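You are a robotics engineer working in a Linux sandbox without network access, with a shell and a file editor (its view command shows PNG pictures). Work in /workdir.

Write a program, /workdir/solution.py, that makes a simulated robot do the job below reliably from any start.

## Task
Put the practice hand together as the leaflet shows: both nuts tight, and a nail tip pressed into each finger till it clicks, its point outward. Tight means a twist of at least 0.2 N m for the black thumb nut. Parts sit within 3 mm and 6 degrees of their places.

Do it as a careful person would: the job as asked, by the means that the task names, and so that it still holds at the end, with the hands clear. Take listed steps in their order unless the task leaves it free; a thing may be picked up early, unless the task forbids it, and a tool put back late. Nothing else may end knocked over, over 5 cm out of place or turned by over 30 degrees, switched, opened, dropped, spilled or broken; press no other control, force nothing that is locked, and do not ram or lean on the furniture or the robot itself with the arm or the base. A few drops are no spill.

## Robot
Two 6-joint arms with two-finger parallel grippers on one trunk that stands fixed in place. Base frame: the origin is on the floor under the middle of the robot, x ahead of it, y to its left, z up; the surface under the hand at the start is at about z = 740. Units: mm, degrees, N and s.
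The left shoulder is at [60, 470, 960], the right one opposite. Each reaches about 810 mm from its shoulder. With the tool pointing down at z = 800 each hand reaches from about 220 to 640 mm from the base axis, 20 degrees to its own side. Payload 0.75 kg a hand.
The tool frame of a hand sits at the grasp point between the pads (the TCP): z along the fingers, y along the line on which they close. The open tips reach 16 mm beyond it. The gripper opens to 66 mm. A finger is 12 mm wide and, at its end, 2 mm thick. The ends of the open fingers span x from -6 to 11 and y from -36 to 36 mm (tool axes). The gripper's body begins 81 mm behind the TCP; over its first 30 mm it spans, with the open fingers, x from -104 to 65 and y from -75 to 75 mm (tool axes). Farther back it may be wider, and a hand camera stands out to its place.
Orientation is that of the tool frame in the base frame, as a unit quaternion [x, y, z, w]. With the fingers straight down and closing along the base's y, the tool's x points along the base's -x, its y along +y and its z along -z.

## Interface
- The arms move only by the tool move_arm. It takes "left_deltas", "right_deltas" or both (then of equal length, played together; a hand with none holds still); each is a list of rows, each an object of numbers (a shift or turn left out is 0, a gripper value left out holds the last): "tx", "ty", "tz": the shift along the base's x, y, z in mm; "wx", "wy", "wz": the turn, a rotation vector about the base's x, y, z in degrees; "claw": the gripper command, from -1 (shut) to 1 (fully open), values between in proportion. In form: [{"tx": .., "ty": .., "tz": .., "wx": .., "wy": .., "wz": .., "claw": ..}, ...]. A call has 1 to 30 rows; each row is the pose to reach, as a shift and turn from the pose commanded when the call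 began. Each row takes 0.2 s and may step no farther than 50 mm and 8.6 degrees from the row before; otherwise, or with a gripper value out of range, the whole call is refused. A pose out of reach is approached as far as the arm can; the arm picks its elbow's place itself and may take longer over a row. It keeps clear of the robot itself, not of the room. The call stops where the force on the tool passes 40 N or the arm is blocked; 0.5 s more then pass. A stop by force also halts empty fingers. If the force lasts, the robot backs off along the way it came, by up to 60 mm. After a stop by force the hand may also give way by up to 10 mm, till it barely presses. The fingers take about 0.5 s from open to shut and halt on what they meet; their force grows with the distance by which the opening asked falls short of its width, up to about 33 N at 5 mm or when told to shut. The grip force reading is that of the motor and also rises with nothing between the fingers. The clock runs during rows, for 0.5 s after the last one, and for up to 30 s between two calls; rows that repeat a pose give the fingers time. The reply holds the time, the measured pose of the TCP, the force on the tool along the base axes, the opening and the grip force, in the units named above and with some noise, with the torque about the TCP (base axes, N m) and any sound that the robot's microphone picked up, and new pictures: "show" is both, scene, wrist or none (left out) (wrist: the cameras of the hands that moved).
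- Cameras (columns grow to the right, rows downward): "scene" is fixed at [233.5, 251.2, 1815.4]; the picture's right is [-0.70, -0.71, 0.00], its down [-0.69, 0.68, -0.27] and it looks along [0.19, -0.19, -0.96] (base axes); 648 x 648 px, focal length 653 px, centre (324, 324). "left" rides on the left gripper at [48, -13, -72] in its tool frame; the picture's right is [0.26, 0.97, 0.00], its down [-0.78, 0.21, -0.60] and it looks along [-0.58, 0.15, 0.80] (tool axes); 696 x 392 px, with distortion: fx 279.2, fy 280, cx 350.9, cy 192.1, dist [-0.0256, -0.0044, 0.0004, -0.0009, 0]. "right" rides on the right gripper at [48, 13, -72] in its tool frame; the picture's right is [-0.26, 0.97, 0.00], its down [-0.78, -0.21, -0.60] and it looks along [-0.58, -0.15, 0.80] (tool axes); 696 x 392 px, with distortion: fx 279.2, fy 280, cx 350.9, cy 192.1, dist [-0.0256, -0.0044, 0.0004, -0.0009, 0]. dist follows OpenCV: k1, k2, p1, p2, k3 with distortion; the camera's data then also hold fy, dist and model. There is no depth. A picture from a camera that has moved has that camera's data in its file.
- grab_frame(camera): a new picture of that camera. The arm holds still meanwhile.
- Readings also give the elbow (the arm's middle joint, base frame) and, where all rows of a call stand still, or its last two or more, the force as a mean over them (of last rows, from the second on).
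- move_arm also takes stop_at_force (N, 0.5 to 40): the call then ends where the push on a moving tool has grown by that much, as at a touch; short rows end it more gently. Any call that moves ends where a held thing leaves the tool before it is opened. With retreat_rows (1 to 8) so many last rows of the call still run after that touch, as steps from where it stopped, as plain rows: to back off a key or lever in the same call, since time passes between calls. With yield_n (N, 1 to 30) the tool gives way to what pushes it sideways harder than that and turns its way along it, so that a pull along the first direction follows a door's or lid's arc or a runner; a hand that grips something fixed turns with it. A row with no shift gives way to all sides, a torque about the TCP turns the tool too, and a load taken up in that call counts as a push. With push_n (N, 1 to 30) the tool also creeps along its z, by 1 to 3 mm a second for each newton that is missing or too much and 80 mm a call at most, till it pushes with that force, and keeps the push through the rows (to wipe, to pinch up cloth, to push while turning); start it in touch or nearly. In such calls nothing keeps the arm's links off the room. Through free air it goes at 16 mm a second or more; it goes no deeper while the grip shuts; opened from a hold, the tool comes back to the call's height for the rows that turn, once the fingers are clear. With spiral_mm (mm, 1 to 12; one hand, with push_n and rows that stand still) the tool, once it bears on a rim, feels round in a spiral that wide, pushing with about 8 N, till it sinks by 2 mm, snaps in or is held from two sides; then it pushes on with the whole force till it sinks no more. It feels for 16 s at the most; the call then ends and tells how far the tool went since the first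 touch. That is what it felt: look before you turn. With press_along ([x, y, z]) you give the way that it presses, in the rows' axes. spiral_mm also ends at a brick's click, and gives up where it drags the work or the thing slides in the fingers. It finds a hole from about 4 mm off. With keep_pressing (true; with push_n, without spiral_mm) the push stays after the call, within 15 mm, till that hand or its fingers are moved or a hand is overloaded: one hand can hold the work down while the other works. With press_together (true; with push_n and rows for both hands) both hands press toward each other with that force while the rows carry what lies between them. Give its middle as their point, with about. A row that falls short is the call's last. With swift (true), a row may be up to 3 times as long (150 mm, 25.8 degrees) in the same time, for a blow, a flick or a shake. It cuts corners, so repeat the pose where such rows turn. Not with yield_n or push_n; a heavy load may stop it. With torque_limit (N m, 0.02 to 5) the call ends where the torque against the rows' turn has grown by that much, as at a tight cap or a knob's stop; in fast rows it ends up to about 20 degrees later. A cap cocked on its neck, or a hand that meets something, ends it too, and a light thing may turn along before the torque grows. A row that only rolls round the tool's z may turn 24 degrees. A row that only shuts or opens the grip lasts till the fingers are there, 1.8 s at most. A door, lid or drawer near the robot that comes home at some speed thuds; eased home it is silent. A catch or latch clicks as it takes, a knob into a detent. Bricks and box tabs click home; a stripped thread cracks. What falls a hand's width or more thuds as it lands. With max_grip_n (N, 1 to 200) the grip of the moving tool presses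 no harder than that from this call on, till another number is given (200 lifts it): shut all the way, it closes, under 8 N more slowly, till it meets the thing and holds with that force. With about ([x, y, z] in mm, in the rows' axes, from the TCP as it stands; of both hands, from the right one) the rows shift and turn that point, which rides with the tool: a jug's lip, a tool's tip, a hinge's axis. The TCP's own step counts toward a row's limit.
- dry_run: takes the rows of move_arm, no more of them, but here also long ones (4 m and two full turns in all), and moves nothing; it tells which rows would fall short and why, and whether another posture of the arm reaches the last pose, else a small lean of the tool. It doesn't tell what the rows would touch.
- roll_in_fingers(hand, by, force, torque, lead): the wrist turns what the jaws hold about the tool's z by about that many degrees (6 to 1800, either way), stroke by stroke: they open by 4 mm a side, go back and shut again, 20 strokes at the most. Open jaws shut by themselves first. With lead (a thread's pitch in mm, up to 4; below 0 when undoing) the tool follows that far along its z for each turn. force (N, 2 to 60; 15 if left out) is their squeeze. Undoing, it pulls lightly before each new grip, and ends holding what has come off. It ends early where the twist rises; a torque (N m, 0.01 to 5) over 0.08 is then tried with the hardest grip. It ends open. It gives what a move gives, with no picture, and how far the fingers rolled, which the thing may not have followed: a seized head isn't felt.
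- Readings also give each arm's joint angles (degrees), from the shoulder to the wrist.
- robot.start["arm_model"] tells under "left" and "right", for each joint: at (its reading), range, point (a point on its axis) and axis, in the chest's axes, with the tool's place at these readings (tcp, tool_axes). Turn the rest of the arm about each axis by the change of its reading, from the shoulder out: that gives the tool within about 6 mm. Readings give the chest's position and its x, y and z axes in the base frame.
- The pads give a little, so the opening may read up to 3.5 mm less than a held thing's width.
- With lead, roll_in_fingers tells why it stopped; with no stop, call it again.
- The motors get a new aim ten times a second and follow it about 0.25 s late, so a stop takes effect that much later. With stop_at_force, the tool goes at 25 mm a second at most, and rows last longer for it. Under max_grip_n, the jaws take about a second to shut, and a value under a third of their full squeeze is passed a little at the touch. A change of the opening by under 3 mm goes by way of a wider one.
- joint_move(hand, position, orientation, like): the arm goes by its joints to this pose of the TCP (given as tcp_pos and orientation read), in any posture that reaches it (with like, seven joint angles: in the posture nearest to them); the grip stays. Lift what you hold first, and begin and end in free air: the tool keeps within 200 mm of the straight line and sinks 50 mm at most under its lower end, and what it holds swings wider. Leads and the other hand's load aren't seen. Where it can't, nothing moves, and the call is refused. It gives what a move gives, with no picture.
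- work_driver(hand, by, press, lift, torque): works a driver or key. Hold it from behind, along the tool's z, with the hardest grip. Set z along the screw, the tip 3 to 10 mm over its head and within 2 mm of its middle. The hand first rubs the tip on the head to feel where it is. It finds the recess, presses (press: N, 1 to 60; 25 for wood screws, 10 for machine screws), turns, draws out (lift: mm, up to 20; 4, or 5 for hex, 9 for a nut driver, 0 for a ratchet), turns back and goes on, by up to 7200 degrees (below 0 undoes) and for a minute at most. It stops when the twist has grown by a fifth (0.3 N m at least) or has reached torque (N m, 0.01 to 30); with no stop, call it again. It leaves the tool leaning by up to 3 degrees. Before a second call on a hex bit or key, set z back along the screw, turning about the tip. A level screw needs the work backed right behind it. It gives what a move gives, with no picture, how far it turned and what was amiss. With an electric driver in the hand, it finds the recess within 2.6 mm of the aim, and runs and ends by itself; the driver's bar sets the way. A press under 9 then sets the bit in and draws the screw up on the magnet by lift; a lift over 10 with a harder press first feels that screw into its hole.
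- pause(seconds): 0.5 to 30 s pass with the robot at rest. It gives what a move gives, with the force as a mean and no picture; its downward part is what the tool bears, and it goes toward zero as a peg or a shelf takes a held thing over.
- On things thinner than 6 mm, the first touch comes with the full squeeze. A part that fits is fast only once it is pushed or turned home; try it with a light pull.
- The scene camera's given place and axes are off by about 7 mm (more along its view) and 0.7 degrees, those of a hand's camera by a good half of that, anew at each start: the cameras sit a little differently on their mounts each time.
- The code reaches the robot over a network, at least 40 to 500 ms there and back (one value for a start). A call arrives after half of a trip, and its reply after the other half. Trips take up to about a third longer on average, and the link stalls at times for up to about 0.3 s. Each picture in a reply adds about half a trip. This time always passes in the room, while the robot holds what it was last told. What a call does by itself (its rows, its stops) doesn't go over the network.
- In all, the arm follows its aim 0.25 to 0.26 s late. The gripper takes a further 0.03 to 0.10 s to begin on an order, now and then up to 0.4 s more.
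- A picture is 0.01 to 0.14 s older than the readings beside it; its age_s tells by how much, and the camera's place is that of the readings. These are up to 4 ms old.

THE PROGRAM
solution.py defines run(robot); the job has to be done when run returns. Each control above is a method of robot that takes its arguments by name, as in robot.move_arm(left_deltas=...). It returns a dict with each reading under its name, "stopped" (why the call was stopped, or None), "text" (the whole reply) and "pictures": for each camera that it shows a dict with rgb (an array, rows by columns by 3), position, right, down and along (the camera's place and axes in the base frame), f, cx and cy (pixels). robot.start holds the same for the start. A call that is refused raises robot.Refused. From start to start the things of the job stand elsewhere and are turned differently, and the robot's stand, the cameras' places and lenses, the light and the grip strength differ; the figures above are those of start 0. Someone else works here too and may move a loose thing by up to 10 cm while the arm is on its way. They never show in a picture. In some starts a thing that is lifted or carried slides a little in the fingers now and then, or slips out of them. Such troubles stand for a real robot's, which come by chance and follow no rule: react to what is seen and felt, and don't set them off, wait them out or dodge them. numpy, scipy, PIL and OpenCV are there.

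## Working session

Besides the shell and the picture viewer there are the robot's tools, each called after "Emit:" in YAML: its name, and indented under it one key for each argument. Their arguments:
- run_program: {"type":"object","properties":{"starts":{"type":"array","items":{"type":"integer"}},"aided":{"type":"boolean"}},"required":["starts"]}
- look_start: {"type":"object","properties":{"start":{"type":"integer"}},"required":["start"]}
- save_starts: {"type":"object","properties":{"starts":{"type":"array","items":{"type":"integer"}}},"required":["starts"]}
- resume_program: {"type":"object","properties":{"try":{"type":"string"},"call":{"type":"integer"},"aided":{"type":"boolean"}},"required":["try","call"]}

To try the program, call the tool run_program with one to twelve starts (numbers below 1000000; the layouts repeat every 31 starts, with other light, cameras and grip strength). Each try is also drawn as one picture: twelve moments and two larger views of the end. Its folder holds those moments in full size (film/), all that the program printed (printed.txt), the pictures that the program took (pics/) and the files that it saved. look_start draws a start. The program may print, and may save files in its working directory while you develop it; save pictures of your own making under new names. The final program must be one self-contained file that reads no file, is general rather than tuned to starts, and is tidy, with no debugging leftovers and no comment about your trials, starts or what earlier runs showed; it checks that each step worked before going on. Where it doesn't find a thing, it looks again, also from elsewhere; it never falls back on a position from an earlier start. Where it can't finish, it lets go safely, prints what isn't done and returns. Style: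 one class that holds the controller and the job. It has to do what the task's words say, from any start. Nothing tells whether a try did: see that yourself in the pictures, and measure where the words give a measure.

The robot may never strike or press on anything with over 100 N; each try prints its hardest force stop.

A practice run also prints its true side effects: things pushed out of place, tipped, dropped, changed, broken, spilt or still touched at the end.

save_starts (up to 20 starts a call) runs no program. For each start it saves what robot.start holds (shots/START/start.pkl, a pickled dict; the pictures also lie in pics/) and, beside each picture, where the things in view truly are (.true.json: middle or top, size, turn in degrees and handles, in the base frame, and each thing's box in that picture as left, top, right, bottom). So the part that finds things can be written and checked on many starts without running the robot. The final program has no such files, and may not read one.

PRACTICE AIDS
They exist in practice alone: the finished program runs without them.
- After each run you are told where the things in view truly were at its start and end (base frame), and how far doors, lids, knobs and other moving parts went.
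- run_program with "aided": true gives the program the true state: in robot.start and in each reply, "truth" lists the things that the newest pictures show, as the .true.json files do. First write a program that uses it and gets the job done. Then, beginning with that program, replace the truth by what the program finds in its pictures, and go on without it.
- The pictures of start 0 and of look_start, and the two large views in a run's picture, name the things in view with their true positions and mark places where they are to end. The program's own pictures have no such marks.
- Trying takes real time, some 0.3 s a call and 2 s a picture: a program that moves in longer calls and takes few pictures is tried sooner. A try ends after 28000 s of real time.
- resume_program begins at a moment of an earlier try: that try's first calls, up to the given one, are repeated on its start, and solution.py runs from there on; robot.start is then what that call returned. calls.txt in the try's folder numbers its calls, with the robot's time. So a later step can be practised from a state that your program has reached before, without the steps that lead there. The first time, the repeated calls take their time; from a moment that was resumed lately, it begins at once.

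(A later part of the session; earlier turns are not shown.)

```bash
cd /workdir && cat dev/p3_models.py dev/p5_plan.py
```

```text
# ---------------------------------------------------------------- the things and their places
# A part's own frame has its origin in the middle of its underside and x toward the fingertips.

TABLE_TOP, MAT_TOP = 740.0, 746.0
MAT_SIZE, GRID_SIZE, GRID_CELLS = np.array([298.0, 778.5]), np.array([277.2, 757.6]), (14, 38)
TABLE_FRONT, TABLE_BACK, TABLE_SIDE = -200, 215, 640
LEAFLET_FOOT = [(x, y, 0) for x in (205, 400) for y in (-235, 365)]
PLATE_SIZE, PLATE_TOP = np.array([241.7, 179.6]), 12
STUDS, PINS, POST = [(-93, 10), (-27, 10)], [(82, -40), (82, 60)], (-2, -70)
PEGS = [(7, -36, -50), (59, -33, -15), (59, -11, -4.5), (59, 11, 5), (59, 33, 16.5)]
# Length, width and length of the white tang.
FINGERS = {'thumb': (82.5, 22, 36), 'long finger': (105.5, 19.2, 24), 'medium finger': (93.5, 18.3, 24),
           'short finger': (80.5, 16.2, 24)}


def circle(radius, x=0.0, y=0.0, sides=24):
    angles = np.arange(sides) * 2 * np.pi / sides
    return np.c_[x + radius * np.cos(angles), y + radius * np.sin(angles)]


def oblong(length, width, x=0.0, y=0.0, yaw=0.0):
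    corners = np.array([[1, 1], [-1, 1], [-1, -1], [1, -1]]) * [length / 2, width / 2]
    return corners @ rz(yaw)[:2, :2].T + [x, y]


def prism(plan, *heights):
    return np.vstack([np.c_[plan, np.full(len(plan), z)] for z in heights])


def block(length, width, height, bevel):
    return np.vstack([prism(oblong(length, width), bevel, height - bevel),
                      prism(oblong(length - 2 * bevel, width - 2 * bevel), 0, height)])


def hole(plan, height):
    return HOLE, np.vstack([prism(plan, height + 0.02), np.r_[plan.mean(axis=0), height - 0.3]])


def section(x, width, low, high):
    """A finger's cross-section: a box with well rounded corners."""
    ring = circle(1, sides=16) @ rz(11.25)[:2, :2]
    ring = np.sign(ring) * (abs(ring) / ring.max()) ** 0.62
    return np.c_[np.full(16, x), ring * [width / 2, (high - low) / 2] + [0, (high + low) / 2]]


def finger_shape(length, width, tang):
    root, tip, bed = -length / 2, length / 2, 0.93 * width
    return shape((SKIN, np.vstack([section(root + tang, width, 0, 17.8), section(tip - 24, bed, 0, 14)])),
                 (SKIN, np.vstack([section(tip - 24, bed, 0, 11.2), section(tip - 9, 0.98 * bed, 0, 11.2),
                                   section(tip - 3, 0.78 * bed, 0.4, 11.1), section(tip, 0.38 * bed, 0.8, 11.1)])),
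                 (WHITE, prism(oblong(tang + 1, 13.2, root + (tang + 1) / 2), 0, 8.1)),
                 hole(oblong(12.4, 4.3, root + 10), 8.1), hole(oblong(8.2, 3.0, tip - 12.5), 11.2))


def shell_pieces(top, *levels):
    """The outline and holes that both shells share, from (height, inset) levels."""
    wrist, hand = [], []
    for z, inset in levels:
        wrist += [prism(circle(10 - inset, x, y, 12), z) for x in (-59.1, -25) for y in (-18.3, 18.3)]
        hand += [prism(circle(10 - inset, 58.8, y, 12), z) for y in (-36.3, 36.3)]
        hand += [[(x, y - inset * np.sign(y), z) for x, y in
                  ((-31.4, 28.3), (5, 43.7), (17, 46.3), (-30.7, -28.3), (-4.6, -43.3), (5.4, -46.3))]]
    return [(SKIN, np.vstack(wrist)), (SKIN, np.vstack(hand))] + [hole(circle(3.35, x, 0, 12), top) for x in (-47, 19)]


def nail_shape():
    """The origin is where the peg leaves the shell."""
    half = np.array([[-9.2, 1.2], [-7, 5.6], [-4, 6.9], [3, 7], [9, 6.7], [14, 5.3], [18, 2.7], [19.5, 0.7]])
    plan = np.vstack([half, half * [1, -1]])
    return shape((RED, np.vstack([prism(plan, 0, 2.7), prism(plan * [0.7, 0.3] + [1, 0], 4)])),
                 (RED, prism(oblong(8, 3), -6, 0.5)))


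def disc_shape(tint, radius, height):
    bore = circle(3.35, sides=12)
    return shape((tint, prism(circle(radius), 0, height)), hole(bore, height), (HOLE, -hole(bore, 0)[1]))


MAT = shape((BLUE, prism(oblong(*MAT_SIZE), -6, 0)))
HOLDER = shape((WHITE, prism(oblong(19.3, 10.4, 1.4), -12, -0.1)))
HOLDER_PLACES = [flat(-44.7, -150 - 50 * index, 12, 180) for index in range(5)]
FORMS = {
    'rest': shape((WHITE, block(*PLATE_SIZE, PLATE_TOP, 1.7)), (PURPLE, prism(circle(13.9, *POST), 12, 39)),
                  *[(STEEL, prism(circle(2.95, *place, 12), 12, 75)) for place in STUDS],
                  *[(STEEL, prism(circle(2.95, *place, 12), 12, 23.2)) for place in PINS]),
    'palm': shape(*shell_pieces(18.1, (0, 2.3), (2, 0), (10, 0)), (SKIN, prism(oblong(104.2, 43.2, -13, 2.6), 5, 18.1)),
                  *[(WHITE, prism(oblong(12, 4, *peg), 10, 16.8)) for peg in PEGS]),
    'dome': shape(*shell_pieces(14, (0, 0.2), (7.5, 0.2), (11, 1.7), (14, 6.7))),
    'bolster': shape((PURPLE, block(135.5, 47.9, 28, 1.4))),
    **{name: finger_shape(*size) for name, size in FINGERS.items()},
    'riser': disc_shape(WHITE, 14.05, 18),
    'nut': disc_shape(BLACK, 12.85, 13),
    'nail': nail_shape(),
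}
ROUND = ('riser', 'nut')
# The sides on which each kind can lie, the right one first.
SIDES = {kind: [rx(0)] for kind in FORMS}
SIDES.update({kind: [rx(0), rx(90), rx(-90), rx(180)] for kind in FINGERS})
SIDES.update({kind: [rx(0), ry(90)] for kind in ROUND}, nail=[rx(0), ry(22), ry(-40), rx(46), rx(-46), rx(180)])
SYMMETRY = {'riser': 15, 'nut': 15, 'bolster': 180}

# The gripper in its tool frame. A jaw's y counts from the inside of its tip.
TIP = np.array([2.8, 0.0, 16.0])
BLADE = np.array([[x, y, 16] for x in (-1.9, 7.6) for y in (0.15, 2.3)] +
                 [[x, y, -38] for x in (-21.1, 19.6) for y in (5.4, 23.5)])
JAW_BASE = np.vstack([BLADE[4:], [[x, y, z] for x, z in ((25.7, -44.4), (29, -49), (29.4, -55), (23, -70), (-36, -80))
                                  for y in (7.5, 25)]])
JAWS = [(shape((JAW, BLADE * [1, side, 1])), side) for side in (1, -1)]
JAW_BASES = [(shape((JAW, JAW_BASE * [1, side, 1])), side) for side in (1, -1)]
GRIPPER = shape((JAW, prism(oblong(169, 150, -19.5), -125, -81)), (JAW, prism(oblong(52, 72, 57), -105, -60)))


def jaw_bodies(tool, opening, pieces):
    return [(form, tool @ pose([0, side * opening / 2, 0])) for form, side in pieces]


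def gripper_bodies(tool, opening):
    return jaw_bodies(tool, opening, JAWS + JAW_BASES) + [(GRIPPER, tool)]


# ---------------------------------------------------------------- the leaflet's steps and the grips

def leaflet_steps():
    """Each step seats a part on the rest or on an earlier step's part, from `entry` mm above its seat.

    `mouth` is the point of the part that has to meet its mate. It slides on till it is `stop` mm above its seat.
    """
    def step(name, kind, seat, entry, base=None, mouth=0.0, stop=0.0):
        return Record(name=name, kind=kind, seat=seat, entry=entry, base=base, mouth=np.array([mouth, 0, 0]),
                      stop=stop, part=None)

    risers = [step(f'{name} riser', 'riser', flat(*stud, 12), 63.5) for name, stud in zip(('rear', 'front'), STUDS)]
    bolster = step('bolster', 'bolster', flat(82, 10, 12, 90), 11.5)
    palm = step('palm shell', 'palm', flat(-46, 10, 30), 45.5, mouth=-14)
    dome = step('domed shell', 'dome', flat(-46, 10, 48), 27.5, mouth=-14)
    nuts = [step(f'{name} nut', 'nut', flat(*stud, 62), 13.5, stop=6.5) for name, stud in zip(('rear', 'front'), STUDS)]
    fingers, nails = [], []
    for (x, y, yaw), name, kind in zip(
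            PEGS, ('thumb', 'index finger', 'middle finger', 'ring finger', 'little finger'),
            ('thumb', 'medium finger', 'long finger', 'medium finger', 'short finger')):
        half = FINGERS[kind][0] / 2
        fingers.append(step(name, kind, flat(x, y, 10, yaw) @ flat(half - 10, 0, 0), 7.5, palm, mouth=10 - half))
        nails.append(step(f'nail of the {name}', 'nail', flat(half - 12.5, 0, 11.2), 6, fingers[-1], stop=2))
    return risers + [bolster, palm] + fingers + [dome] + nuts + nails


# Where the jaws' tips may pinch a part: point, direction along the jaws, width, and cost.
PINCHES = {
    'riser': [((0, 0, 8), yaw, 28, 0) for yaw in range(0, 180, 15)],
    'nut': [((0, 0, 6), yaw, 25.5, 0) for yaw in range(0, 180, 15)],
    'bolster': [((x, 0, 14), 0, 48, abs(x) / 40) for x in (0, -22, 22, -45, 45)],
    'palm': [((-40, 0, 5.5), 0, 56.5, 0), ((-52, 0, 5.5), 0, 56.5, 0.6), ((0, 2.6, 14), 0, 43.2, 0.6),
             ((25, 2.6, 14), 0, 43.2, 1)],
    'dome': [((-40, 0, 5), 0, 56.5, 0), ((-52, 0, 5), 0, 56.5, 0.6)],
    **{kind: [((10 - length / 2, 0, 3.5), 0, 13.2, 0), ((6 - length / 2, 0, 3.5), 0, 13.2, 0.4),
              ((tang + 10 - length / 2, 0, 7.5), 0, width, 0.3), ((length / 2 - 32, 0, 7), 0, width, 0.4)]
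       for kind, (length, width, tang) in FINGERS.items()},
    'nail': [((0.8, 0, 0.5), 0, 14, 0)],
    'rest': [((*POST, 23), yaw, 27.8, 0) for yaw in range(0, 180, 30)],
}


@lru_cache(None)
def grips_for(kind):
    """All grips on an upright part: tool poses in its frame, widths, costs, and further costs at its seat."""
    leans = (0, -10, 10, -18, 18) + (() if kind == 'nail' else (-25, 25, -31, 31, -37, 37, 43))
    cants = (0, -9, 9, -18, 18, -27, 27) if kind in FINGERS else (0, -9, 9, -16, 16) if kind == 'bolster' else (0,)
    rows = []
    for point, yaw, width, cost in PINCHES[kind]:
        overhang = abs(point[0] + FINGERS[kind][0] / 2 - 10) / 12 if kind in FINGERS else 0
        rows += [(pose(point, tool_axes(yaw + flip, lean, cant)) @ pose(-TIP), width,
                  cost + (lean / (15 if kind == 'nail' else 28)) ** 2 + abs(cant) / 6,
                  OUT_OF_REACH if cant else overhang)
                 for flip in (0, 180) for lean in leans for cant in cants if width > 14 or not cant]
    floor = FORMS[kind].points[:, 2].min()
    rows = [row for row in rows if all(
        carry(frame, form.points)[:, 2].min() > floor and gap((form, frame), (FORMS[kind], pose()), 0) > -0.3
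        for form, frame in gripper_bodies(row[0], row[1] + 1))]
    return Record(**dict(zip(('tools', 'widths', 'costs', 'seating'), map(np.array, zip(*rows)))))


def righting(kind, frame):
    """Grips on a toppled part, and the attitude from which it falls onto its next better side."""
    form, grips = FORMS[kind], grips_for(kind)
    axis = unit(np.cross(UP, frame[2, :3]) * [1, kind in ROUND, 0])
    closing = grips.tools[:, :3, 1]
    usable = abs(closing @ axis) > 0.99 if kind in ROUND else (abs(closing[:, 2]) < 0.01) & (grips.widths > 14)
    tools = pose(form.middle, turn(axis * (tilt_of(frame) - 29))) @ pose(-form.middle) @ grips.tools[usable]
    attitude = turn(axis * (60 - tilt_of(frame)))
    return (Record(tools=tools, widths=grips.widths[usable], costs=grips.costs[usable], seating=grips.seating[usable]),
            pose(-UP * (form.points @ attitude[2]).min(), attitude))


def turns_of(kind):
    """The turns that leave a part looking the same."""
    return np.array([flat(0, 0, 0, yaw) for yaw in range(0, 360, SYMMETRY.get(kind, 360))])


def trail(rest, heading):
    """The poses through which the rest trails when its post is pulled along, one for each 10 mm."""
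    pull, poses = rz(heading)[:, 0] * 10, [rest]
    for _ in range(20):
        post = carry(poses[-1], [*POST, 0])
        offset = post - poses[-1][:3, 3]
        spin = np.cross(offset, pull)[2] / (FRICTION_RADIUS ** 2 + offset @ offset) / RAD
        poses.append(pose(post + pull, rz(spin)) @ shifted(poses[-1], -post))
    return poses


def plate_gaps(rests, points):
    """How near the plate comes to a set of points, for each of many poses of the rest."""
    local = (points[:, :2] - rests[..., None, :2, 3]) @ rests[..., :2, :2]
    return norm(np.maximum(abs(local) - PLATE_SIZE / 2, 0), axis=-1).min(axis=-1)


FRICTION_RADIUS = 81
# The tool on a nut's seat while it screws the nut down, and how far it turns either way.
SCREWING, STROKE = pose(UP * 22, DOWN), 150
SPOTS = np.array([flat(x, y, 0, yaw) for x in range(-125, 126, 25) for y in range(-525, 526, 25)
                  for yaw in range(0, 360, 30)])

# Where an arm looks first: point on its half of the mat, distance, heading of the camera, opening of the jaws.
SURVEY = [(-120, 440, 300, 0, 66), (-150, 340, 280, -20, 20), (-70, 200, 290, -40, 66), (-70, 90, 280, -130, 20),
          (-160, 100, 310, -190, 20), (90, 0, 310, -190, 20), (170, 40, 310, -190, 20), (100, 220, 290, -50, 20),
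          (50, 360, 290, -120, 20), (0, 510, 310, -110, 20), (130, 470, 310, -180, 20), (230, 350, 290, -190, 66)]
```

```bash
cd /workdir && cat dev/p6_control.py
```

```text
# ---------------------------------------------------------------- the controller and the job

WIDE_OPEN, FIRM_GRIP = 66, 60
RELAY_COST = 3


class HandBuilder:
    """Drives the robot through the leaflet's steps."""

    def __init__(self, robot):
        self.robot = robot
        self.arms = [self.new_arm(hand) for hand in HANDS]
        self.steps = leaflet_steps()
        self.things, self.hunches = [], []
        self.mat = self.rest = self.reply = self.last_seen = None
        self.dice, self.mishaps = np.random.default_rng(0), 0
        self.note(robot.start)

    # ------------------------------------------------------------ moving

    def new_arm(self, hand):
        start = self.robot.start
        picture = start['pictures'][hand]
        return Record(name=hand, shoulder=np.add(start['chest position'], start['arm_model'][hand]['point'][1]),
                      ways=np.zeros(6), trims=np.zeros((2, 6)), errors=np.zeros(len(ERROR_SIGMAS)),
                      mount=inverse(self.read_pose(start, hand)) @ camera_pose(picture), maps=lens_maps(picture),
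                      gains=white_balance(picture['rgb']), aim=None, held=None, parked=False)

    @staticmethod
    def read_pose(reply, hand):
        return pose(reply[hand + '_tcp_pos'], Rotation.from_quat(reply[hand + '_orientation']).as_matrix())

    def note(self, reply):
        self.reply = reply
        for arm in self.arms:
            arm.read = self.read_pose(reply, arm.name)
            joints = np.delete(reply[arm.name + '_joint angles'], 2)
            joints[[0, 3, 5]] *= -SIDE[arm.name]
            arm.joints = best_joints(arm.shoulder, arm.read, joints)
            arm.tool = true_tool(arm.shoulder, arm.errors, arm.joints)
            arm.width = reply[arm.name + '_gripper_width']
            arm.force = np.array(reply[arm.name + '_force'])
            if arm.held:
                arm.held.pose = arm.tool @ arm.held.local

    def call(self, control, **arguments):
        self.note(getattr(self.robot, control)(**arguments))
        stopped = self.reply['stopped'] or 'out of reach' in self.reply['text'] and 'an arm fell short of its pose'
        for arm in self.arms:
            if stopped:
                arm.aim = None
        for arm in self.arms:
            if arm.held and ('left the tool' in (stopped or '') or arm.width < arm.held.width / 2):
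                thing, arm.held = arm.held, None
                self.lose(thing, 'slipped out of the jaws')
        if stopped and 'torque grew' not in stopped:
            raise RuntimeError(stopped)

    def aim_of(self, arm):
        """The commanded pose. Where it isn't known, the present pose is commanded outright."""
        if arm.aim is None:
            arm.aim = chain(arm.shoulder, self.lead(arm, arm.joints, 0))[0]
            with suppress(self.robot.Refused):
                self.call('joint_move', hand=arm.name, position=arm.aim[:3, 3].tolist(),
                          orientation=Rotation.from_matrix(arm.aim[:3, :3]).as_quat().tolist(),
                          like=self.reply[arm.name + '_joint angles'])
        return arm.aim

    def play(self, arm, aims, opening=None, **options):
        """Commands a series of poses."""
        queue = [self.aim_of(arm)]
        for aim in aims:
            last, step = queue[-1], twist_between(queue[-1], aim)
            count = int(max(norm(step[:3]) / 49, norm(step[3:]) / 8.5)) + 1
            queue += [twisted(last, step * (index + 1) / count) for index in range(count)]
        for first in range(1, len(queue), 30):
            batch = queue[first:first + 30]
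            rows = [dict(zip(('tx', 'ty', 'tz', 'wx', 'wy', 'wz'), twist_between(arm.aim, aim).round(5).tolist()))
                    for aim in batch]
            if opening is not None:
                rows[0]['claw'] = float(np.clip(2 * opening / WIDE_OPEN - 1, -1, 1))
            arm.aim = batch[-1]
            self.call('move_arm', **{arm.name + '_deltas': rows}, **options)

    def send(self, arm, joint_aims, **options):
        self.play(arm, [chain(arm.shoulder, np.clip(joints, *JOINT_RANGE.T))[0] for joints in joint_aims], **options)

    def hold(self, arm, **options):
        self.play(arm, [self.aim_of(arm)], **options)

    def roll(self, arm, angle, stride, **options):
        """Turns the tool about its own axis."""
        aim = self.aim_of(arm)
        rows = [dict(zip(('wx', 'wy', 'wz'), (aim[:3, 2] * part).tolist()))
                for part in np.linspace(0, angle, int(abs(angle) / stride) + 2)[1:]]
        arm.aim = aim @ flat(0, 0, 0, angle)
        self.call('move_arm', **{arm.name + '_deltas': rows}, **options)

    @staticmethod
    def lead(arm, joints, ways):
        """The aims that bring the joints to these angles, against weight and friction, as they move in `ways`."""
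        return joints + joint_lag(joints, ways) + arm.trims[0] + arm.trims[1] * ways

    def press(self, arm, force, rows=3):
        """Bears on what the tool touches with this force; none takes the load off it."""
        torques = force @ jacobian(arm.shoulder, arm.joints)[:3] / RAD / 1000
        arm.ways = np.clip(torques / 0.5, -1, 1).round()
        easy = self.lead(arm, arm.joints, arm.ways)
        self.send(arm, [easy + torques * JOINT_GIVE * (row + 1) / rows for row in range(rows)])

    def follow(self, arm, tools, **options):
        """Takes the tool through true poses."""
        aims, last = [], arm.joints
        for tool in tools:
            joints = read_joints(arm.shoulder, arm.errors, tool)
            moves = abs(joints - last) > 0.05
            arm.ways[moves] = np.sign(joints - last)[moves]
            last = np.where(moves, joints, last)
            aims.append(self.lead(arm, joints, arm.ways))
        self.send(arm, aims, **options)

    def learn_lag(self, arm):
        """After a move through free air, notes how far each joint has stayed behind its aim."""
        miss = np.clip(joints_for(arm.shoulder, arm.aim) - self.lead(arm, arm.joints, arm.ways), -0.5, 0.5)
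        arm.trims += 0.08 * np.array([miss, miss * arm.ways])

    def glide(self, arm, goal, stride=8, **options):
        self.follow(arm, steps_along(sweep(arm.shoulder, arm.tool, goal), stride), **options)

    @staticmethod
    def short_of(arm, goal, height):
        """A pose above the goal and nearer the shoulder, from which no joint has to turn back."""
        return shifted(goal, height * (UP - 0.4 * unit(wrist_centre(arm.shoulder, goal) * [1, 1, 0])))

    def inch(self, arm, shift):
        """A small shift without any turn, in which the shoulder only sinks and the elbow only opens."""
        _, axes, places = chain(arm.shoulder, arm.joints)
        slopes = np.cross(axes[:3], places[3] - places[:3]).T * RAD
        waist, _, elbow = np.linalg.solve(slopes, shift)
        elbow = min(elbow, 0)
        shoulder = max((shift[2] - slopes[2, 2] * elbow) / slopes[2, 1], 0)
        if abs(waist) > 0.025:
            slack = self.lead(arm, arm.joints, np.sign(waist))[0] - joints_for(arm.shoulder, arm.aim)[0]
            waist += slack * (slack * waist > 0)
        self.play(arm, [shifted(arm.aim, slopes @ [waist, shoulder, elbow] * share) for share in (0.6, 1)])

    def approach(self, arm, goal, point=TIP, tolerance=0.8):
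        """Comes down on a pose so that a point of the tool meets its place. Returns the shift still lacking."""
        self.glide(arm, self.short_of(arm, goal, 7), 4)
        self.learn_lag(arm)
        outward = unit(wrist_centre(arm.shoulder, goal) * [1, 1, 0])
        trace = []  #D
        for _ in range(7):
            miss = carry(goal, point) - carry(arm.tool, point)
            trace.append((miss @ rz(bearing(outward))).round(1))  #D
            if miss[2] > -0.6 and norm((miss - outward * min(miss @ outward, 0))[:2]) < tolerance:
                break
            self.inch(arm, 0.7 * miss)
        self.say('   approach', *trace, twist_between(arm.tool, goal)[3:].round(1))  #D
        return carry(goal, point) - carry(arm.tool, point)

    def clearance(self, tool, opening, load=None, ignored=()):
        """How far the gripper and its load would be from the things, the table, the wall and the leaflet."""
        moving = gripper_bodies(tool, opening) + ([(load.form, tool @ load.local)] if load else [])
        points = np.vstack([carry(frame, form.points) for form, frame in moving])
        x, y, z = carry(inverse(self.mat), points).T
        leaflet = np.maximum(195 + 0.45 * z - x, abs(y - 65) - 300)
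        least = min(25, (points[:, 2] - ground_under([(self.mat, MAT_SIZE)], points)).min(), leaflet.min(), y.min() + TABLE_SIDE)
        for body in self.bodies(load, *ignored):
            for part in moving:
                least = min(least, gap(part, body, max(least, 0)))
        return least

    def travel(self, arm, goal, opening=None):
        """Goes to a pose by the lowest way that is clear, once the other arm is out of the way."""
        for other in self.arms:
            if other is not arm and not other.parked:
                self.park(other)
        arm.parked = False
        self.swing(arm, goal, opening)

    def swing(self, arm, goal, opening=None):
        for rise in (0, 12, 25, 40, 60, 85, 120):
            level = max(arm.tool[2, 3], goal[2, 3]) + rise
            first, last = (shifted(tool, UP * (level - tool[2, 3])) for tool in (arm.tool, goal))
            across = sweep(arm.shoulder, first, last)
            if self.mat is None or all(self.clearance(tool, max(arm.width, opening or 0), arm.held) > 10
                                       for tool in steps_along(across, 18, 12)):
                break
        way = steps_along(sweep(arm.shoulder, arm.tool, first), 20) + steps_along(across, 36, 8)
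        self.follow(arm, way + steps_along(sweep(arm.shoulder, last, goal), 20) + [goal], opening=opening)
        self.learn_lag(arm)

    def park(self, arm):
        self.swing(arm, pose([300, 440 * SIDE[arm.name], 960], DOWN))
        arm.parked = True

    # ------------------------------------------------------------ seeing

    def bodies(self, *ignored):
        things = [(thing.form, thing.pose) for thing in self.things if not any(thing is other for other in ignored)]
        return things + [(HOLDER, self.mat @ place) for place in HOLDER_PLACES]

    def look(self, arm):
        self.hold(arm, show='wrist')
        view = make_view(self.reply['pictures'][arm.name], arm.maps, arm.gains)
        view.joints, view.opening = arm.joints, arm.width
        place_view(view, arm)
        return view

    def viewpoint(self, arm, point, distance, heading):
        """A tool pose from which the clear part of the picture shows a point, as steeply as the arm can."""
        sight = unit(arm.mount[:3, :3] @ [0, -0.38, 1])
        sideways = unit(np.cross(point - arm.shoulder, UP))
        for slant in range(0, 60, 8):
            for change in (0, -45, 45, -90, 90, 180):
                axes = turn(sideways * slant) @ tool_axes(heading + change, -12)
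                tool = pose(point - axes @ (sight * distance + arm.mount[:3, 3]), axes)
                if strain(arm, tool) < 1 and self.clearance(tool, WIDE_OPEN) > 24:
                    return tool
        return None

    def look_at(self, arm, point, distance, heading, opening=WIDE_OPEN):
        tool = self.viewpoint(arm, point, distance, heading)
        if tool is not None:
            self.travel(arm, tool, None if arm.held else opening)
        return self.look(arm)

    def survey(self, arm):
        """Pictures of the arm's half of the table."""
        side = SIDE[arm.name]
        return [self.look_at(arm, carry(self.mat, [x, side * y, 0]), distance, side * heading, opening)
                for x, y, distance, heading, opening in SURVEY]

    def get_bearings(self):
        """Finds the mat, calibrates both arms on it and finds all the things."""
        for arm in sorted(self.arms, key=lambda one: -SIDE[one.name] * one.tool[1, 3]):
            self.park(arm)
        for picture in (self.robot.grab_frame(camera='scene'), self.robot.start):
            scene = picture['pictures']['scene']
            if self.mat is None:
                self.mat = find_mat(make_view(scene, lens_maps(scene), white_balance(scene['rgb'])))
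        if self.mat is None:
            raise RuntimeError('the work mat is not to be seen')
        views = []
        for arm in self.arms:
            own = self.survey(arm)
            gains = white_balance(np.vstack([view.rgb[:130] for view in own]))
            arm.gains *= gains
            for view in own:
                view.rgb *= gains
            for span in (30, 12, 5):
                calibrate(arm, own, None, span)
            for span in (70, 40, 20, 10, 6, 4, 2.5):
                agreement = calibrate(arm, own, self.mat, span, with_grid=span < 7)
            self.say('calibrated', arm.name, round(agreement, 2), arm.errors)  #D
            if agreement < 0.8:
                raise RuntimeError(f'the {arm.name} camera could not be lined up with the mat')
            views += own
        self.identify(views)

    def slabs(self):
        plate = [(self.rest.pose @ pose(UP * PLATE_TOP), PLATE_SIZE)] if self.rest else []
        return [(self.mat, MAT_SIZE)] + plate

    def lacking(self, kind):
        wanted = max(1, sum(step.kind == kind for step in self.steps))
        return wanted - sum(thing.kind == kind for thing in self.things)

    def identify(self, views):
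        """Adds the things that aren't known yet and show in the pictures, the large and the plain cases first."""
        if not self.rest:
            self.admit(self.matches(views, colour_maps(views, self.slabs(), 16), 'rest', np.eye(3)), 0.6)
            self.rest = next((thing for thing in self.things if thing.kind == 'rest'), None)
        maps, found = colour_maps(views, self.slabs(), 14), []
        for kinds in (('palm', 'dome', 'bolster'), FINGERS, ('riser', 'nut', 'nail')):
            for kind in filter(self.lacking, kinds):
                found += self.matches(views, maps, kind, np.eye(3))
            self.admit(found, 0.8 if kinds is FINGERS else 0.68)
        for kind in filter(self.lacking, FORMS):
            for side in SIDES[kind][1:]:
                found += self.matches(views, maps, kind, side)
        self.admit(found, 0.62)
        self.hunches = [match.pose[:3, 3] for match in sorted(found, key=lambda match: -match.score)
                        if self.lacking(match.kind) and self.is_free(match.form, match.pose)]

    def is_free(self, form, frame):
        return all(gap((form, frame), (other, place), 0) > -4 and
                   (other is not form or norm(carry(frame, form.middle) - carry(place, form.middle)) > 10)
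                   for other, place in self.bodies())

    def matches(self, views, maps, kind, side):
        """Fits of a kind of thing at the places where the colour maps suggest it."""
        form, found, others = FORMS[kind], [], self.bodies() + [(MAT, self.mat)]
        taken = [carry(frame, points) for other, frame in self.bodies() for _, points in other.pieces
                 if kind != 'nail' and np.ptp(points[:, 0]) < PLATE_SIZE[0] - 1]
        vacant = vacancy(self.mat, taken + [carry(self.mat, LEAFLET_FOOT)])
        for place in likely_places(maps, vacant, self.mat, kind, side, self.lacking(kind) + 5 + 4 * (kind in ROUND)):
            ways = lying_poses(form, self.slabs(), place)
            if kind == 'nail':
                ways = [(self.mat @ holder, loose(1, 1, 0.5, 0.3, 0.3, 2)) for holder in HOLDER_PLACES
                        if norm((self.mat @ holder - place)[:2, 3]) < 10] or ways
            chosen = best_views(views, form, ways[0][0], 3)
            if chosen and self.is_free(form, ways[0][0]):
                best = max((fit(chosen, form, *way, others, (7, 3.5, 2.5)) for way in ways), key=lambda one: one.score)
                found.append(Record(kind=kind, form=form, step=None, **vars(best)))
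        return found

    def admit(self, matches, least):
        for match in sorted(matches, key=lambda match: -match.score):
            if match.score > least and self.lacking(match.kind) and self.is_free(match.form, match.pose):
                self.things.append(match)
                self.say('found', match.kind, round(match.score, 2), self.where(match.pose))  #D

    def lose(self, thing, how):
        self.things = [other for other in self.things if other is not thing]
        self.last_seen = thing.pose[:3, 3]
        raise RuntimeError(f'the {thing.kind} {how}')

    def track(self, view, thing, drift=(0.5, 0.5, 0.3, 0.1, 0.1, 0.3)):
        """Updates a thing's pose from a picture. Returns how well it matches, or None if it is out of view."""
        others = self.bodies(thing) + [(MAT, self.mat)]
        result = fit([view], thing.form, thing.pose, thing.spread + loose(*drift), others, (6, 3, 2))
        if result.count < 25:
            return None
        if result.score < 0.75:
            wider = fit([view], thing.form, thing.pose, thing.spread + loose(5, 5, *drift[2:5], 8), others, (20, 10, 5, 2.5))
            if wider.score > result.score + 0.1:
                result = wider
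        self.say('   track', thing.kind, round(result.score, 2), result.count, twist_between(thing.pose, result.pose), np.sqrt(np.diag(result.spread)))  #D
        if result.score > 0.5:
            if thing.kind in ROUND:
                result.pose = result.pose @ flat(0, 0, 0, yaw_of(inverse(result.pose) @ thing.pose))
            for rider in self.things:
                if rider.step and thing is self.rest:
                    rider.pose = result.pose @ inverse(thing.pose) @ rider.pose
            thing.pose, thing.spread = result.pose, result.spread
        return result.score

    def track_held(self, view, arm):
        """Updates how the held part sits in the jaws."""
        thing = arm.held
        restate = lever(thing.pose[:3, 3] - carry(arm.tool, TIP)) @ both(arm.tool)
        thing.spread = restate @ loose(0.7, 0.3, 0.5, 1.5, 2, 1.5) @ restate.T
        score = self.track(view, thing, (0.1,) * 6)
        thing.local = inverse(arm.tool) @ thing.pose
        return score
```

```bash
cd /workdir && cat dev/p7_choose.py dev/p8_skills.py; cat dev/mk.sh dev/dbg.py dev/e7.py dev/e13.py
```

```text
    # ------------------------------------------------------------ choosing grips and places

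    def seat_of(self, step):
        """Where a step's part belongs now."""
        if step.base is None:
            return self.rest.pose @ step.seat
        return (step.base.part.pose if step.base.part else self.seat_of(step.base)) @ step.seat

    def free_spots(self, thing, kept_clear=()):
        """Poses in which a part can be put down flat, with room for the jaws round it."""
        taken = [carry(frame, form.points) for form, frame in self.bodies(thing) + list(kept_clear)]
        room = cv2.distanceTransform(vacancy(self.mat, taken), cv2.DIST_L2, 3) * CELL
        spots = SPOTS[::12] if thing.kind in ROUND else SPOTS
        across = np.stack(np.meshgrid(np.linspace(-1, 1, 7), (-1, 0, 1), 0), axis=-1).reshape(-1, 3)
        points = (thing.form.middle + across * thing.form.half) @ spots[:, :2, :3].transpose(0, 2, 1)
        points += spots[:, None, :2, 3]
        room = sample(room, (points - MAP_CORNER) / CELL).min(axis=1)
        on_mat = (abs(points) < MAT_SIZE / 2 - 4).all(axis=(1, 2))
        beside = ((abs(points) > [-1, MAT_SIZE[1] / 2 + 16]) & (abs(points) < [175, TABLE_SIDE - 60])).all(axis=(1, 2))
        chosen = self.dice.permutation(np.nonzero((on_mat | beside) & (room > 16))[0])[:500]
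        spots = self.mat @ spots[chosen]
        spots[beside[chosen], 2, 3] = TABLE_TOP
        return spots, np.maximum(40 - room[chosen], 0) / 50

    def awkwardness(self, rests):
        """What the steps on the rest would cost the arms, for each of many poses of the rest."""
        total = 0
        for step in self.steps:
            seats, grips = rests @ inverse(self.rest.pose) @ self.seat_of(step), grips_for(step.kind)
            tools, costs = grips.tools[grips.seating < 1], (grips.costs + grips.seating)[grips.seating < 1]
            if step.kind in ROUND:
                tools, costs = turns_of('bolster') @ SCREWING, 0
            strains = np.min([strain(arm, seats[..., None, :, :] @ tools) for arm in self.arms], axis=0)
            total += np.interp((strains + costs).min(axis=-1), (0, 6, OUT_OF_REACH, 200), (0, 6, 8, 100))
        return total

    def plan_drag(self):
        """The way along which to pull the rest nearer and the things in that way, or None if it is near enough."""
        ways = np.array([trail(self.rest.pose, heading) for heading in range(90, 271, 15)])
        costs = self.awkwardness(ways) + np.arange(ways.shape[1]) * 0.4
        marks = np.array([[105, 50, 0, 1], [105, -30, 0, 1], [*POST, 0, 1], [*STUDS[0], 0, 1]]).T
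        overhang = (abs(inverse(self.mat) @ ways @ marks)[..., 0, :] - MAT_SIZE[0] / 2).max(axis=-1)
        costs += 10 * OUT_OF_REACH * (overhang > np.maximum(overhang[:, :1], 0))
        hits = []
        for thing in self.things:
            gaps = plate_gaps(ways, carry(thing.pose, thing.form.samples))
            hit = np.minimum.accumulate(gaps, axis=1) < np.minimum(gaps[:, :1] - 1, 25 if thing.kind == 'nail' else 12)
            costs += hit * (10 * OUT_OF_REACH if thing.kind == 'nail' else 1.5)
            hits.append(hit)
        way, end = np.unravel_index(costs.argmin(), costs.shape)
        self.say('DRAG', costs[0, 0].round(1), '->', self.awkwardness(ways[way, end]).round(1), 90 + 15 * way, end * 10, self.where(ways[way, end]), [t.kind for t, hit in zip(self.things, hits) if hit[way, end]])  #D
        if costs[way, end] > costs[0, 0] - 2:
            return None
        return ways[way, :end + 1], [thing for thing, hit in zip(self.things, hits) if hit[way, end]]

    def crowding(self, tool, width, ignored):
        """What it costs to have the jaws round a part here, for want of room."""
        room = self.clearance(tool, min(width + 5, WIDE_OPEN), None, ignored)
        return OUT_OF_REACH if room < 0 else max(3 - room, 0) / 6

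    def plan(self, thing, step=None, kept_clear=()):
        """The first move of the easiest way for a part to its seat, or without a step to any free spot.

        Where no single grip will do, the part is put down and gripped anew, twice at most.
        """
        grips, turns = grips_for(thing.kind), turns_of(thing.kind)
        spots, spot_costs = self.free_spots(thing, kept_clear) if thing.kind != 'nail' else (turns[:0], [])
        if tilt_of(thing.pose) > 55 and thing.kind != 'nail':
            grips, attitude = righting(thing.kind, thing.pose)
            step, spots = None, spots @ attitude
        seats = self.seat_of(step) @ turns if step else turns[:0]
        frames = np.concatenate([[thing.pose], seats, spots])
        at_seat, at_spot = slice(1, 1 + len(seats)), slice(1 + len(seats), None)
        tools = frames[None] @ grips.tools[:, None]
        raised = tools.copy()
        raised[..., 2, 3] += 25
        raised[:, at_seat, 2, 3] += step.entry - 15 if step else 0
        costs = np.array([np.maximum(strain(arm, tools), strain(arm, raised)) for arm in self.arms])
        costs[..., at_seat] += grips.seating[:, None]
        costs[..., 0] += 1 + tools[:, 0, 2, 2] + self.dice.random(costs.shape[:2]) * min(self.mishaps, 3) / 2
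        checked, ignored = set(), [thing] + ([step.base.part] if step and step.kind == 'nail' else [])
        while len(checked) < 150:
            to_go = np.r_[OUT_OF_REACH, np.zeros(len(seats)), np.add(spot_costs, OUT_OF_REACH * bool(step))]
            for legs in range(3):
                onward = costs + to_go
                totals = costs + (grips.costs + onward.min(axis=2))[..., None]
                if totals[..., 0].min() < RELAY_COST * (legs + 1):
                    break
                to_go[at_spot] = np.minimum(to_go[at_spot], totals.min(axis=(0, 1))[at_spot] + spot_costs + RELAY_COST)
            hand, row = np.unravel_index(totals[..., 0].argmin(), totals.shape[:2])
            column, cost = onward[hand, row].argmin(), totals[hand, row, 0]
            if cost >= OUT_OF_REACH:
                break
            needed = {(row, 0), (row, column)}
            if step and column > len(seats):
                next_grip = np.unravel_index(totals[..., column].argmin(), totals.shape[:2])
                needed |= {(next_grip[1], column), (next_grip[1], onward[next_grip].argmin())}
            extra = {pair: self.crowding(tools[pair], grips.widths[pair[0]], ignored) for pair in needed - checked}
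            if sum(extra.values()) < 0.01 + len(checked) / 20:
                return Record(cost=cost, arm=self.arms[hand], thing=thing, grip=grips.tools[row], ignored=ignored,
                              width=grips.widths[row], goal=frames[column],
                              turn=turns[column - 1] if column <= len(seats) else None)
            for (row, column), cost in extra.items():
                costs[:, row, column] += cost
            checked |= needed
        return Record(cost=OUT_OF_REACH, thing=thing)

    # ------------------------------------------------------------ handling parts

    def room_for_jaws(self, tool, move):
        """How wide to open the jaws round a part."""
        for spare in (20, 15, 11, 8, 6):
            opening = min(move.width + spare, WIDE_OPEN)
            if self.clearance(shifted(tool, 1.5 * UP), opening, None, move.ignored) > min(spare / 5, 3):
                break
        return opening

    def pick(self, move):
        """Grips a part and lifts it. Returns False if it lies so differently that the plan has to be renewed."""
        arm, thing = move.arm, move.thing
        planned = thing.pose @ move.grip
        self.travel(arm, self.short_of(arm, planned, 12) @ pose([0, 0, -26]), WIDE_OPEN)
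        if (self.track(self.look(arm), thing, (2, 2, 0.5, 1, 1, 2)) or 0) < 0.6:
            self.lose(thing, 'is not where it was')
        goal = thing.pose @ move.grip
        if norm(twist_between(planned, goal)) > 8:
            return False
        self.hold(arm, opening=self.room_for_jaws(goal, move))
        miss = self.approach(arm, goal, tolerance=0.6 if thing.kind == 'nail' else 1.2)
        if norm(miss) > 4:
            raise RuntimeError(f'the jaws did not get round the {thing.kind}')
        self.hold(arm, opening=0, max_grip_n=FIRM_GRIP)
        self.say('   closed', arm.width, self.reply[arm.name + '_grip_force'], twist_between(arm.tool, goal))  #D
        if not -5 < arm.width - move.width < 4:
            raise RuntimeError(f'the jaws missed the {thing.kind}')
        arm.held, thing.local, thing.width = thing, inverse(arm.tool) @ thing.pose, arm.width
        thing.local[1, 3] -= carry(thing.local @ move.grip, TIP)[1]
        self.glide(arm, shifted(arm.tool, UP * 20), 4)
        return True

    def release(self, move):
        arm = move.arm
        self.press(arm, 0 * UP, 1)
        arm.held = None
        self.hold(arm, opening=self.room_for_jaws(arm.tool, move))
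        self.glide(arm, arm.tool @ pose([0, 0, -32]), 5)
        self.hold(arm, opening=WIDE_OPEN)

    def set_down(self, move):
        arm, thing = move.arm, move.thing
        goal = move.goal @ inverse(thing.local)
        self.travel(arm, self.short_of(arm, goal, 15))
        self.glide(arm, goal, 3)
        self.release(move)
        thing.pose = flat(*thing.pose[:2, 3], MAT_TOP, yaw_of(thing.pose))
        if (self.track(self.look(arm), thing, (2, 2, 0.5, 0.5, 0.5, 3)) or 0) < 0.6:
            self.lose(thing, 'does not lie as it was put down')

    def offset(self, thing, step):
        """How far the mouth of a part is from where it belongs."""
        return carry(thing.pose, step.mouth) - carry(self.seat_of(step), step.mouth)

    def insert(self, move, step):
        """Brings the held part over its studs, pins, peg or socket and slides it on."""
        arm, thing = move.arm, move.thing

        def tool_at(height):
            return shifted(self.seat_of(step) @ move.turn, UP * height) @ inverse(thing.local)

        self.travel(arm, self.short_of(arm, tool_at(step.entry), 16))
        for attempt in range(9):
            view = self.look(arm)
            self.track_held(view, arm)
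            self.track(view, step.base.part if step.base else self.rest)
            goal = shifted(tool_at(step.entry + 1), rz(137 * attempt) @ [0.25 * max(attempt - 2, 0), 0, 0])
            miss = self.approach(arm, goal, carry(thing.local, step.mouth), 0.45)
            if norm(miss[:2]) < 1.5:
                self.inch(arm, miss - 3.5 * UP)
                self.say('  enter', self.offset(thing, step), arm.force)  #D
                if self.offset(thing, step)[2] > step.entry - 1.5:
                    self.press(arm, -3 * UP - 4 * unit(self.offset(thing, step) * [1, 1, 0]))
                    self.say('  pushed', self.offset(thing, step), arm.force)  #D
                if self.offset(thing, step)[2] < step.entry - 1.5:
                    self.glide(arm, tool_at(max(step.entry - 7, step.stop)), 1.5)
                    self.track_held(self.look(arm), arm)
                    self.say('  in', self.offset(thing, step), twist_between(self.seat_of(step) @ move.turn, thing.pose)[3:], arm.force)  #D
                    offset = self.offset(thing, step)
                    if offset[2] < step.entry - 2.5 and norm(offset[:2]) < 2.5:
                        break
            self.glide(arm, shifted(arm.tool, UP * (step.entry + 3 - self.offset(thing, step)[2])), 3)
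            self.glide(arm, self.short_of(arm, tool_at(step.entry), 16))
        else:
            raise RuntimeError(f'the {step.name} does not go on')
        if self.offset(thing, step)[2] > step.stop + 2:
            self.glide(arm, tool_at(step.stop), 4)
        self.press(arm, -3 * UP)
        self.say('  seated', self.offset(thing, step), arm.force)  #D

    def confirm(self, move, step):
        """Checks in a picture that the part sits where it belongs."""
        view, thing = self.look(move.arm), move.thing
        thing.pose = shifted(self.seat_of(step) @ move.turn, UP * step.stop)
        self.track(view, self.rest)
        thing.pose = shifted(self.seat_of(step) @ move.turn, UP * step.stop)
        thing.spread = loose(0.4, 0.4, 1, 1, 1, 1.5)
        score = self.track(view, thing)
        self.say('  final', twist_between(self.seat_of(step) @ move.turn, thing.pose))  #D
        if (score or 0) < 0.55:
            self.lose(thing, 'is not on its seat')
        step.part, thing.step = thing, step

    def search(self, kind):
        """Looks for a kind of thing where it was last seen, where there was a hint of it, then everywhere."""
        for point in [self.last_seen] * (self.last_seen is not None) + self.hunches[:3]:
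            if self.lacking(kind):
                arm = min(self.arms, key=lambda one: norm(one.shoulder - point))
                heading = bearing(point - arm.shoulder)
                self.identify([self.look_at(arm, point, 240, heading + change) for change in (-110, 0, 110)])
        self.last_seen = None
        for arm in self.arms:
            if self.lacking(kind):
                self.identify(self.survey(arm))
        if self.lacking(kind):
            raise RuntimeError(f'a {kind} is not to be found')

    def fit_part(self, step):
        for _ in range(6):
            self.search(step.kind)
            move = min((self.plan(thing, step) for thing in self.things if thing.kind == step.kind and not thing.step),
                       key=lambda one: one.cost)
            if move.cost >= OUT_OF_REACH:
                raise RuntimeError(f'the {step.name} is out of reach')
            self.say('MOVE', step.name, round(move.cost, 1), move.arm.name, carry(move.grip, TIP), turn_vector(move.grip[:3, :3] @ DOWN).round(), self.where(move.goal), 'relay' * (move.turn is None))  #D
            if not self.pick(move):
                continue
            if move.turn is None:
                self.set_down(move)
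                continue
            self.insert(move, step)
            self.after_insert(move, step)  #D
            self.release(move)
            self.confirm(move, step)
            return

    def back_off(self):
        for arm in self.arms:
            if not arm.parked:
                arm.held = None
                self.hold(arm, opening=min(arm.width + 8, WIDE_OPEN))
                self.glide(arm, arm.tool @ pose([0, 0, -30]))
#!/bin/bash
cd /workdir; cat dev/p[0-9]*.py dev/dbg.py "$@" > solution.py; python3 -m py_compile solution.py; date


import pickle, time, io, zlib, base64
np.set_printoptions(precision=2,suppress=True,linewidth=250)
RESUME=None
class Proxy:
    def __init__(s,robot,b): s.robot=robot; s.b=b; s.start=robot.start; s.Refused=robot.Refused
    def __getattr__(s,name):
        def f(**kw):
            b=s.b; b.snap()
            r=getattr(s.robot,name)(**kw)
            b.log.append(dict(control=name,kw={k:(v[-1:]+[len(v)] if 'deltas' in k else v) for k,v in kw.items()},reply={k:v for k,v in r.items() if k!='pictures'},pics=list(r.get('pictures',{})),before=b.state() if r.get('pictures') else None,aims=[getattr(a,'aim',None) for a in b.arms]))
            extra=[l for l in r['text'].split('\n') if not l.startswith(('left_','right_','chest','time_s','left joints','right joints','stopped','truth','picture')) and l.strip()]
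            if extra and name!='grab_frame': b.say('  TEXT',*[e.replace('approached as far as the arm can','') for e in extra])
            return r
        return f
class Pk(pickle.Pickler):
    def persistent_id(s,o):
        if isinstance(o,Record):
            for k,v in FORMS.items():
                if o is v: return k
class Upk(pickle.Unpickler):
    def persistent_load(s,k): return FORMS[k]
class Debug(HandBuilder):
    def __init__(self,robot):
        self.log=[]; self.lines=[]; self.t0=time.time(); self.first=0
        if RESUME:
            self.first,self.st,blob,aims=pickle.loads(zlib.decompress(base64.b85decode(RESUME)))
            self.__dict__.update(Upk(io.BytesIO(blob)).load()); self.robot=Proxy(robot,self)
            for a in self.arms:
                p=self.st['pictures'][a.name]; a.maps=lens_maps(dict(p,rgb=np.zeros(p['rgb'],np.uint8)))
            for a,m in zip(self.arms,aims): a.aim=m
            self.note(robot.start)
        else:
            self.st={k:v for k,v in robot.start.items() if k!='pictures'}; self.st['pictures']={h:dict(p,rgb=p['rgb'].shape) for h,p in robot.start['pictures'].items()}
            super().__init__(Proxy(robot,self))
    def say(self,*a):
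        self.lines.append(f"[{self.first+len(self.log)} {self.reply['time_s']:.0f}] "+' '.join(' '.join(str(x).split()).replace('[ ','[').replace(' ]',']') for x in a))
    def where(self,T): return np.r_[T[:3,3],yaw_of(T),tilt_of(T)].round(1)
    def snap(self):
        if not self.log: return
        if self.log[-1]['pics']: self.log[-1]['after']=self.state()
        maps=[a.maps for a in self.arms]
        for a in self.arms: a.maps=None
        f=io.BytesIO(); Pk(f).dump({k:v for k,v in self.__dict__.items() if k not in('robot','log','lines','t0','first','st','reply','views')})
        for a,m in zip(self.arms,maps): a.maps=m
        self.log[-1]['blob']=f.getvalue()
    def state(self):
        return dict(mat=self.mat,errors=[a.errors.copy() for a in self.arms],gains=[a.gains.copy() for a in self.arms],mounts=[a.mount for a in self.arms],
            things=[(t.kind,t.pose.copy(),t.spread.copy(),t.step and t.step.name,[a.name for a in self.arms if a.held is t]) for t in self.things])
    def dump(self):
        self.snap()
        if self.log: self.log[-1]['after']=self.state()
        pickle.dump(dict(start=self.st,log=self.log,first=self.first),open('log.pkl','wb')); open('trace.txt','w').write('\n'.join(self.lines)+'\n')
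        print('wall',round(time.time()-self.t0),'cpu',round(time.process_time()))
def guarded(robot,f):
    b=Debug(robot)
    try: f(b)
    except Exception:
        import traceback; print(traceback.format_exc()[-600:]); b.lines.append(traceback.format_exc())
    b.dump()
def after(self,move,step):
    if step.kind=='nail':
        for f in (8,16,24):
            self.press(move.arm,-f*UP); self.say('  press',f,self.offset(move.thing,step),move.arm.force,move.arm.width)
            if 'click' in self.reply['text']: break
Debug.after_insert=after
def go(self):
    if self.mat is None: self.get_bearings()
    for step in self.steps:
        if step.part or step.base and not step.base.part: continue
        for k in range(3):
            try:
                self.fit_part(step); break
            except RuntimeError as e:
                self.say('TROUBLE',e)
                if any(a.held for a in self.arms): return
                self.back_off()
def run(robot): guarded(robot,go)
def roll(self,arm,angle,step,**kw):
    n=int(abs(angle)/step+0.999); aim=self.aim_of(arm)
    rows=[dict(zip(('wx','wy','wz'),(aim[:3,2]*angle*(i+1)/n).tolist())) for i in range(n)]
    arm.aim=aim@flat(0,0,0,angle)
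    try: self.call('move_arm',**{arm.name+'_deltas':rows},**kw); st=(self.reply['stopped'] or '')[:20]
    except RuntimeError as e:
        st=str(e)[:60]
        if 'torque' not in st: raise
    self.say('roll',angle,arm.joints[5].round(1),self.reply[arm.name+'_moment'],arm.force,arm.width,self.reply[arm.name+'_grip_force'],twist_between(self.goal,arm.tool)[:3],st)
    return st
def go(self):
    for step,lim in zip([s for s in self.steps if s.kind=='nut'],(0.3,None)):
        arm=self.arms[0]; nut=step.part
        def goal():
            t=pose(self.seat_of(step)[:3,3]+UP*22,DOWN); return t@flat(0,0,0,-140-read_joints(arm.shoulder,arm.errors,t)[5])
        self.travel(arm,self.short_of(arm,goal(),30),WIDE_OPEN)
        v=self.look(arm); self.track(v,self.rest); self.track(v,nut,(.1,.1,2,.1,.1,.1)); self.say('nut',self.offset(nut,step))
        self.hold(arm,opening=36); self.goal=goal()
        self.approach(arm,goal(),[0,0,12],0.8)
        for k in range(5 if lim else 2):
            self.hold(arm,opening=0,max_grip_n=60); self.say('closed',arm.width,self.reply[arm.name+'_moment'])
            st=roll(self,arm,280,10,torque_limit=0.3)
            self.hold(arm,opening=36); roll(self,arm,-140-arm.joints[5],23)
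        if not lim:
            self.hold(arm,opening=0)
            for k in range(14): roll(self,arm,20,5)
        self.hold(arm,opening=40); self.glide(arm,shifted(arm.tool,UP*30)); self.hold(arm,opening=66)
        v=self.look(arm); self.track(v,self.rest); self.track(v,nut,(.1,.1,5,.1,.1,.1)); self.say('nut',self.offset(nut,step))
    go2(self)
def after(self,move,step):
    if step.kind=='nail':
        for f in (8,16,24):
            self.press(move.arm,-f*UP); self.say('  press',f,self.offset(move.thing,step),move.arm.force,move.arm.width)
            if 'click' in self.reply['text']: break
Debug.after_insert=after
def go2(self):
    if self.mat is None: self.get_bearings()
    for step in self.steps:
        if step.part or step.base and not step.base.part: continue
        for k in range(3):
            try:
                self.fit_part(step); break
            except RuntimeError as e:
                self.say('TROUBLE',e)
                if any(a.held for a in self.arms): return
                self.back_off()
def run(robot): guarded(robot,go)
```

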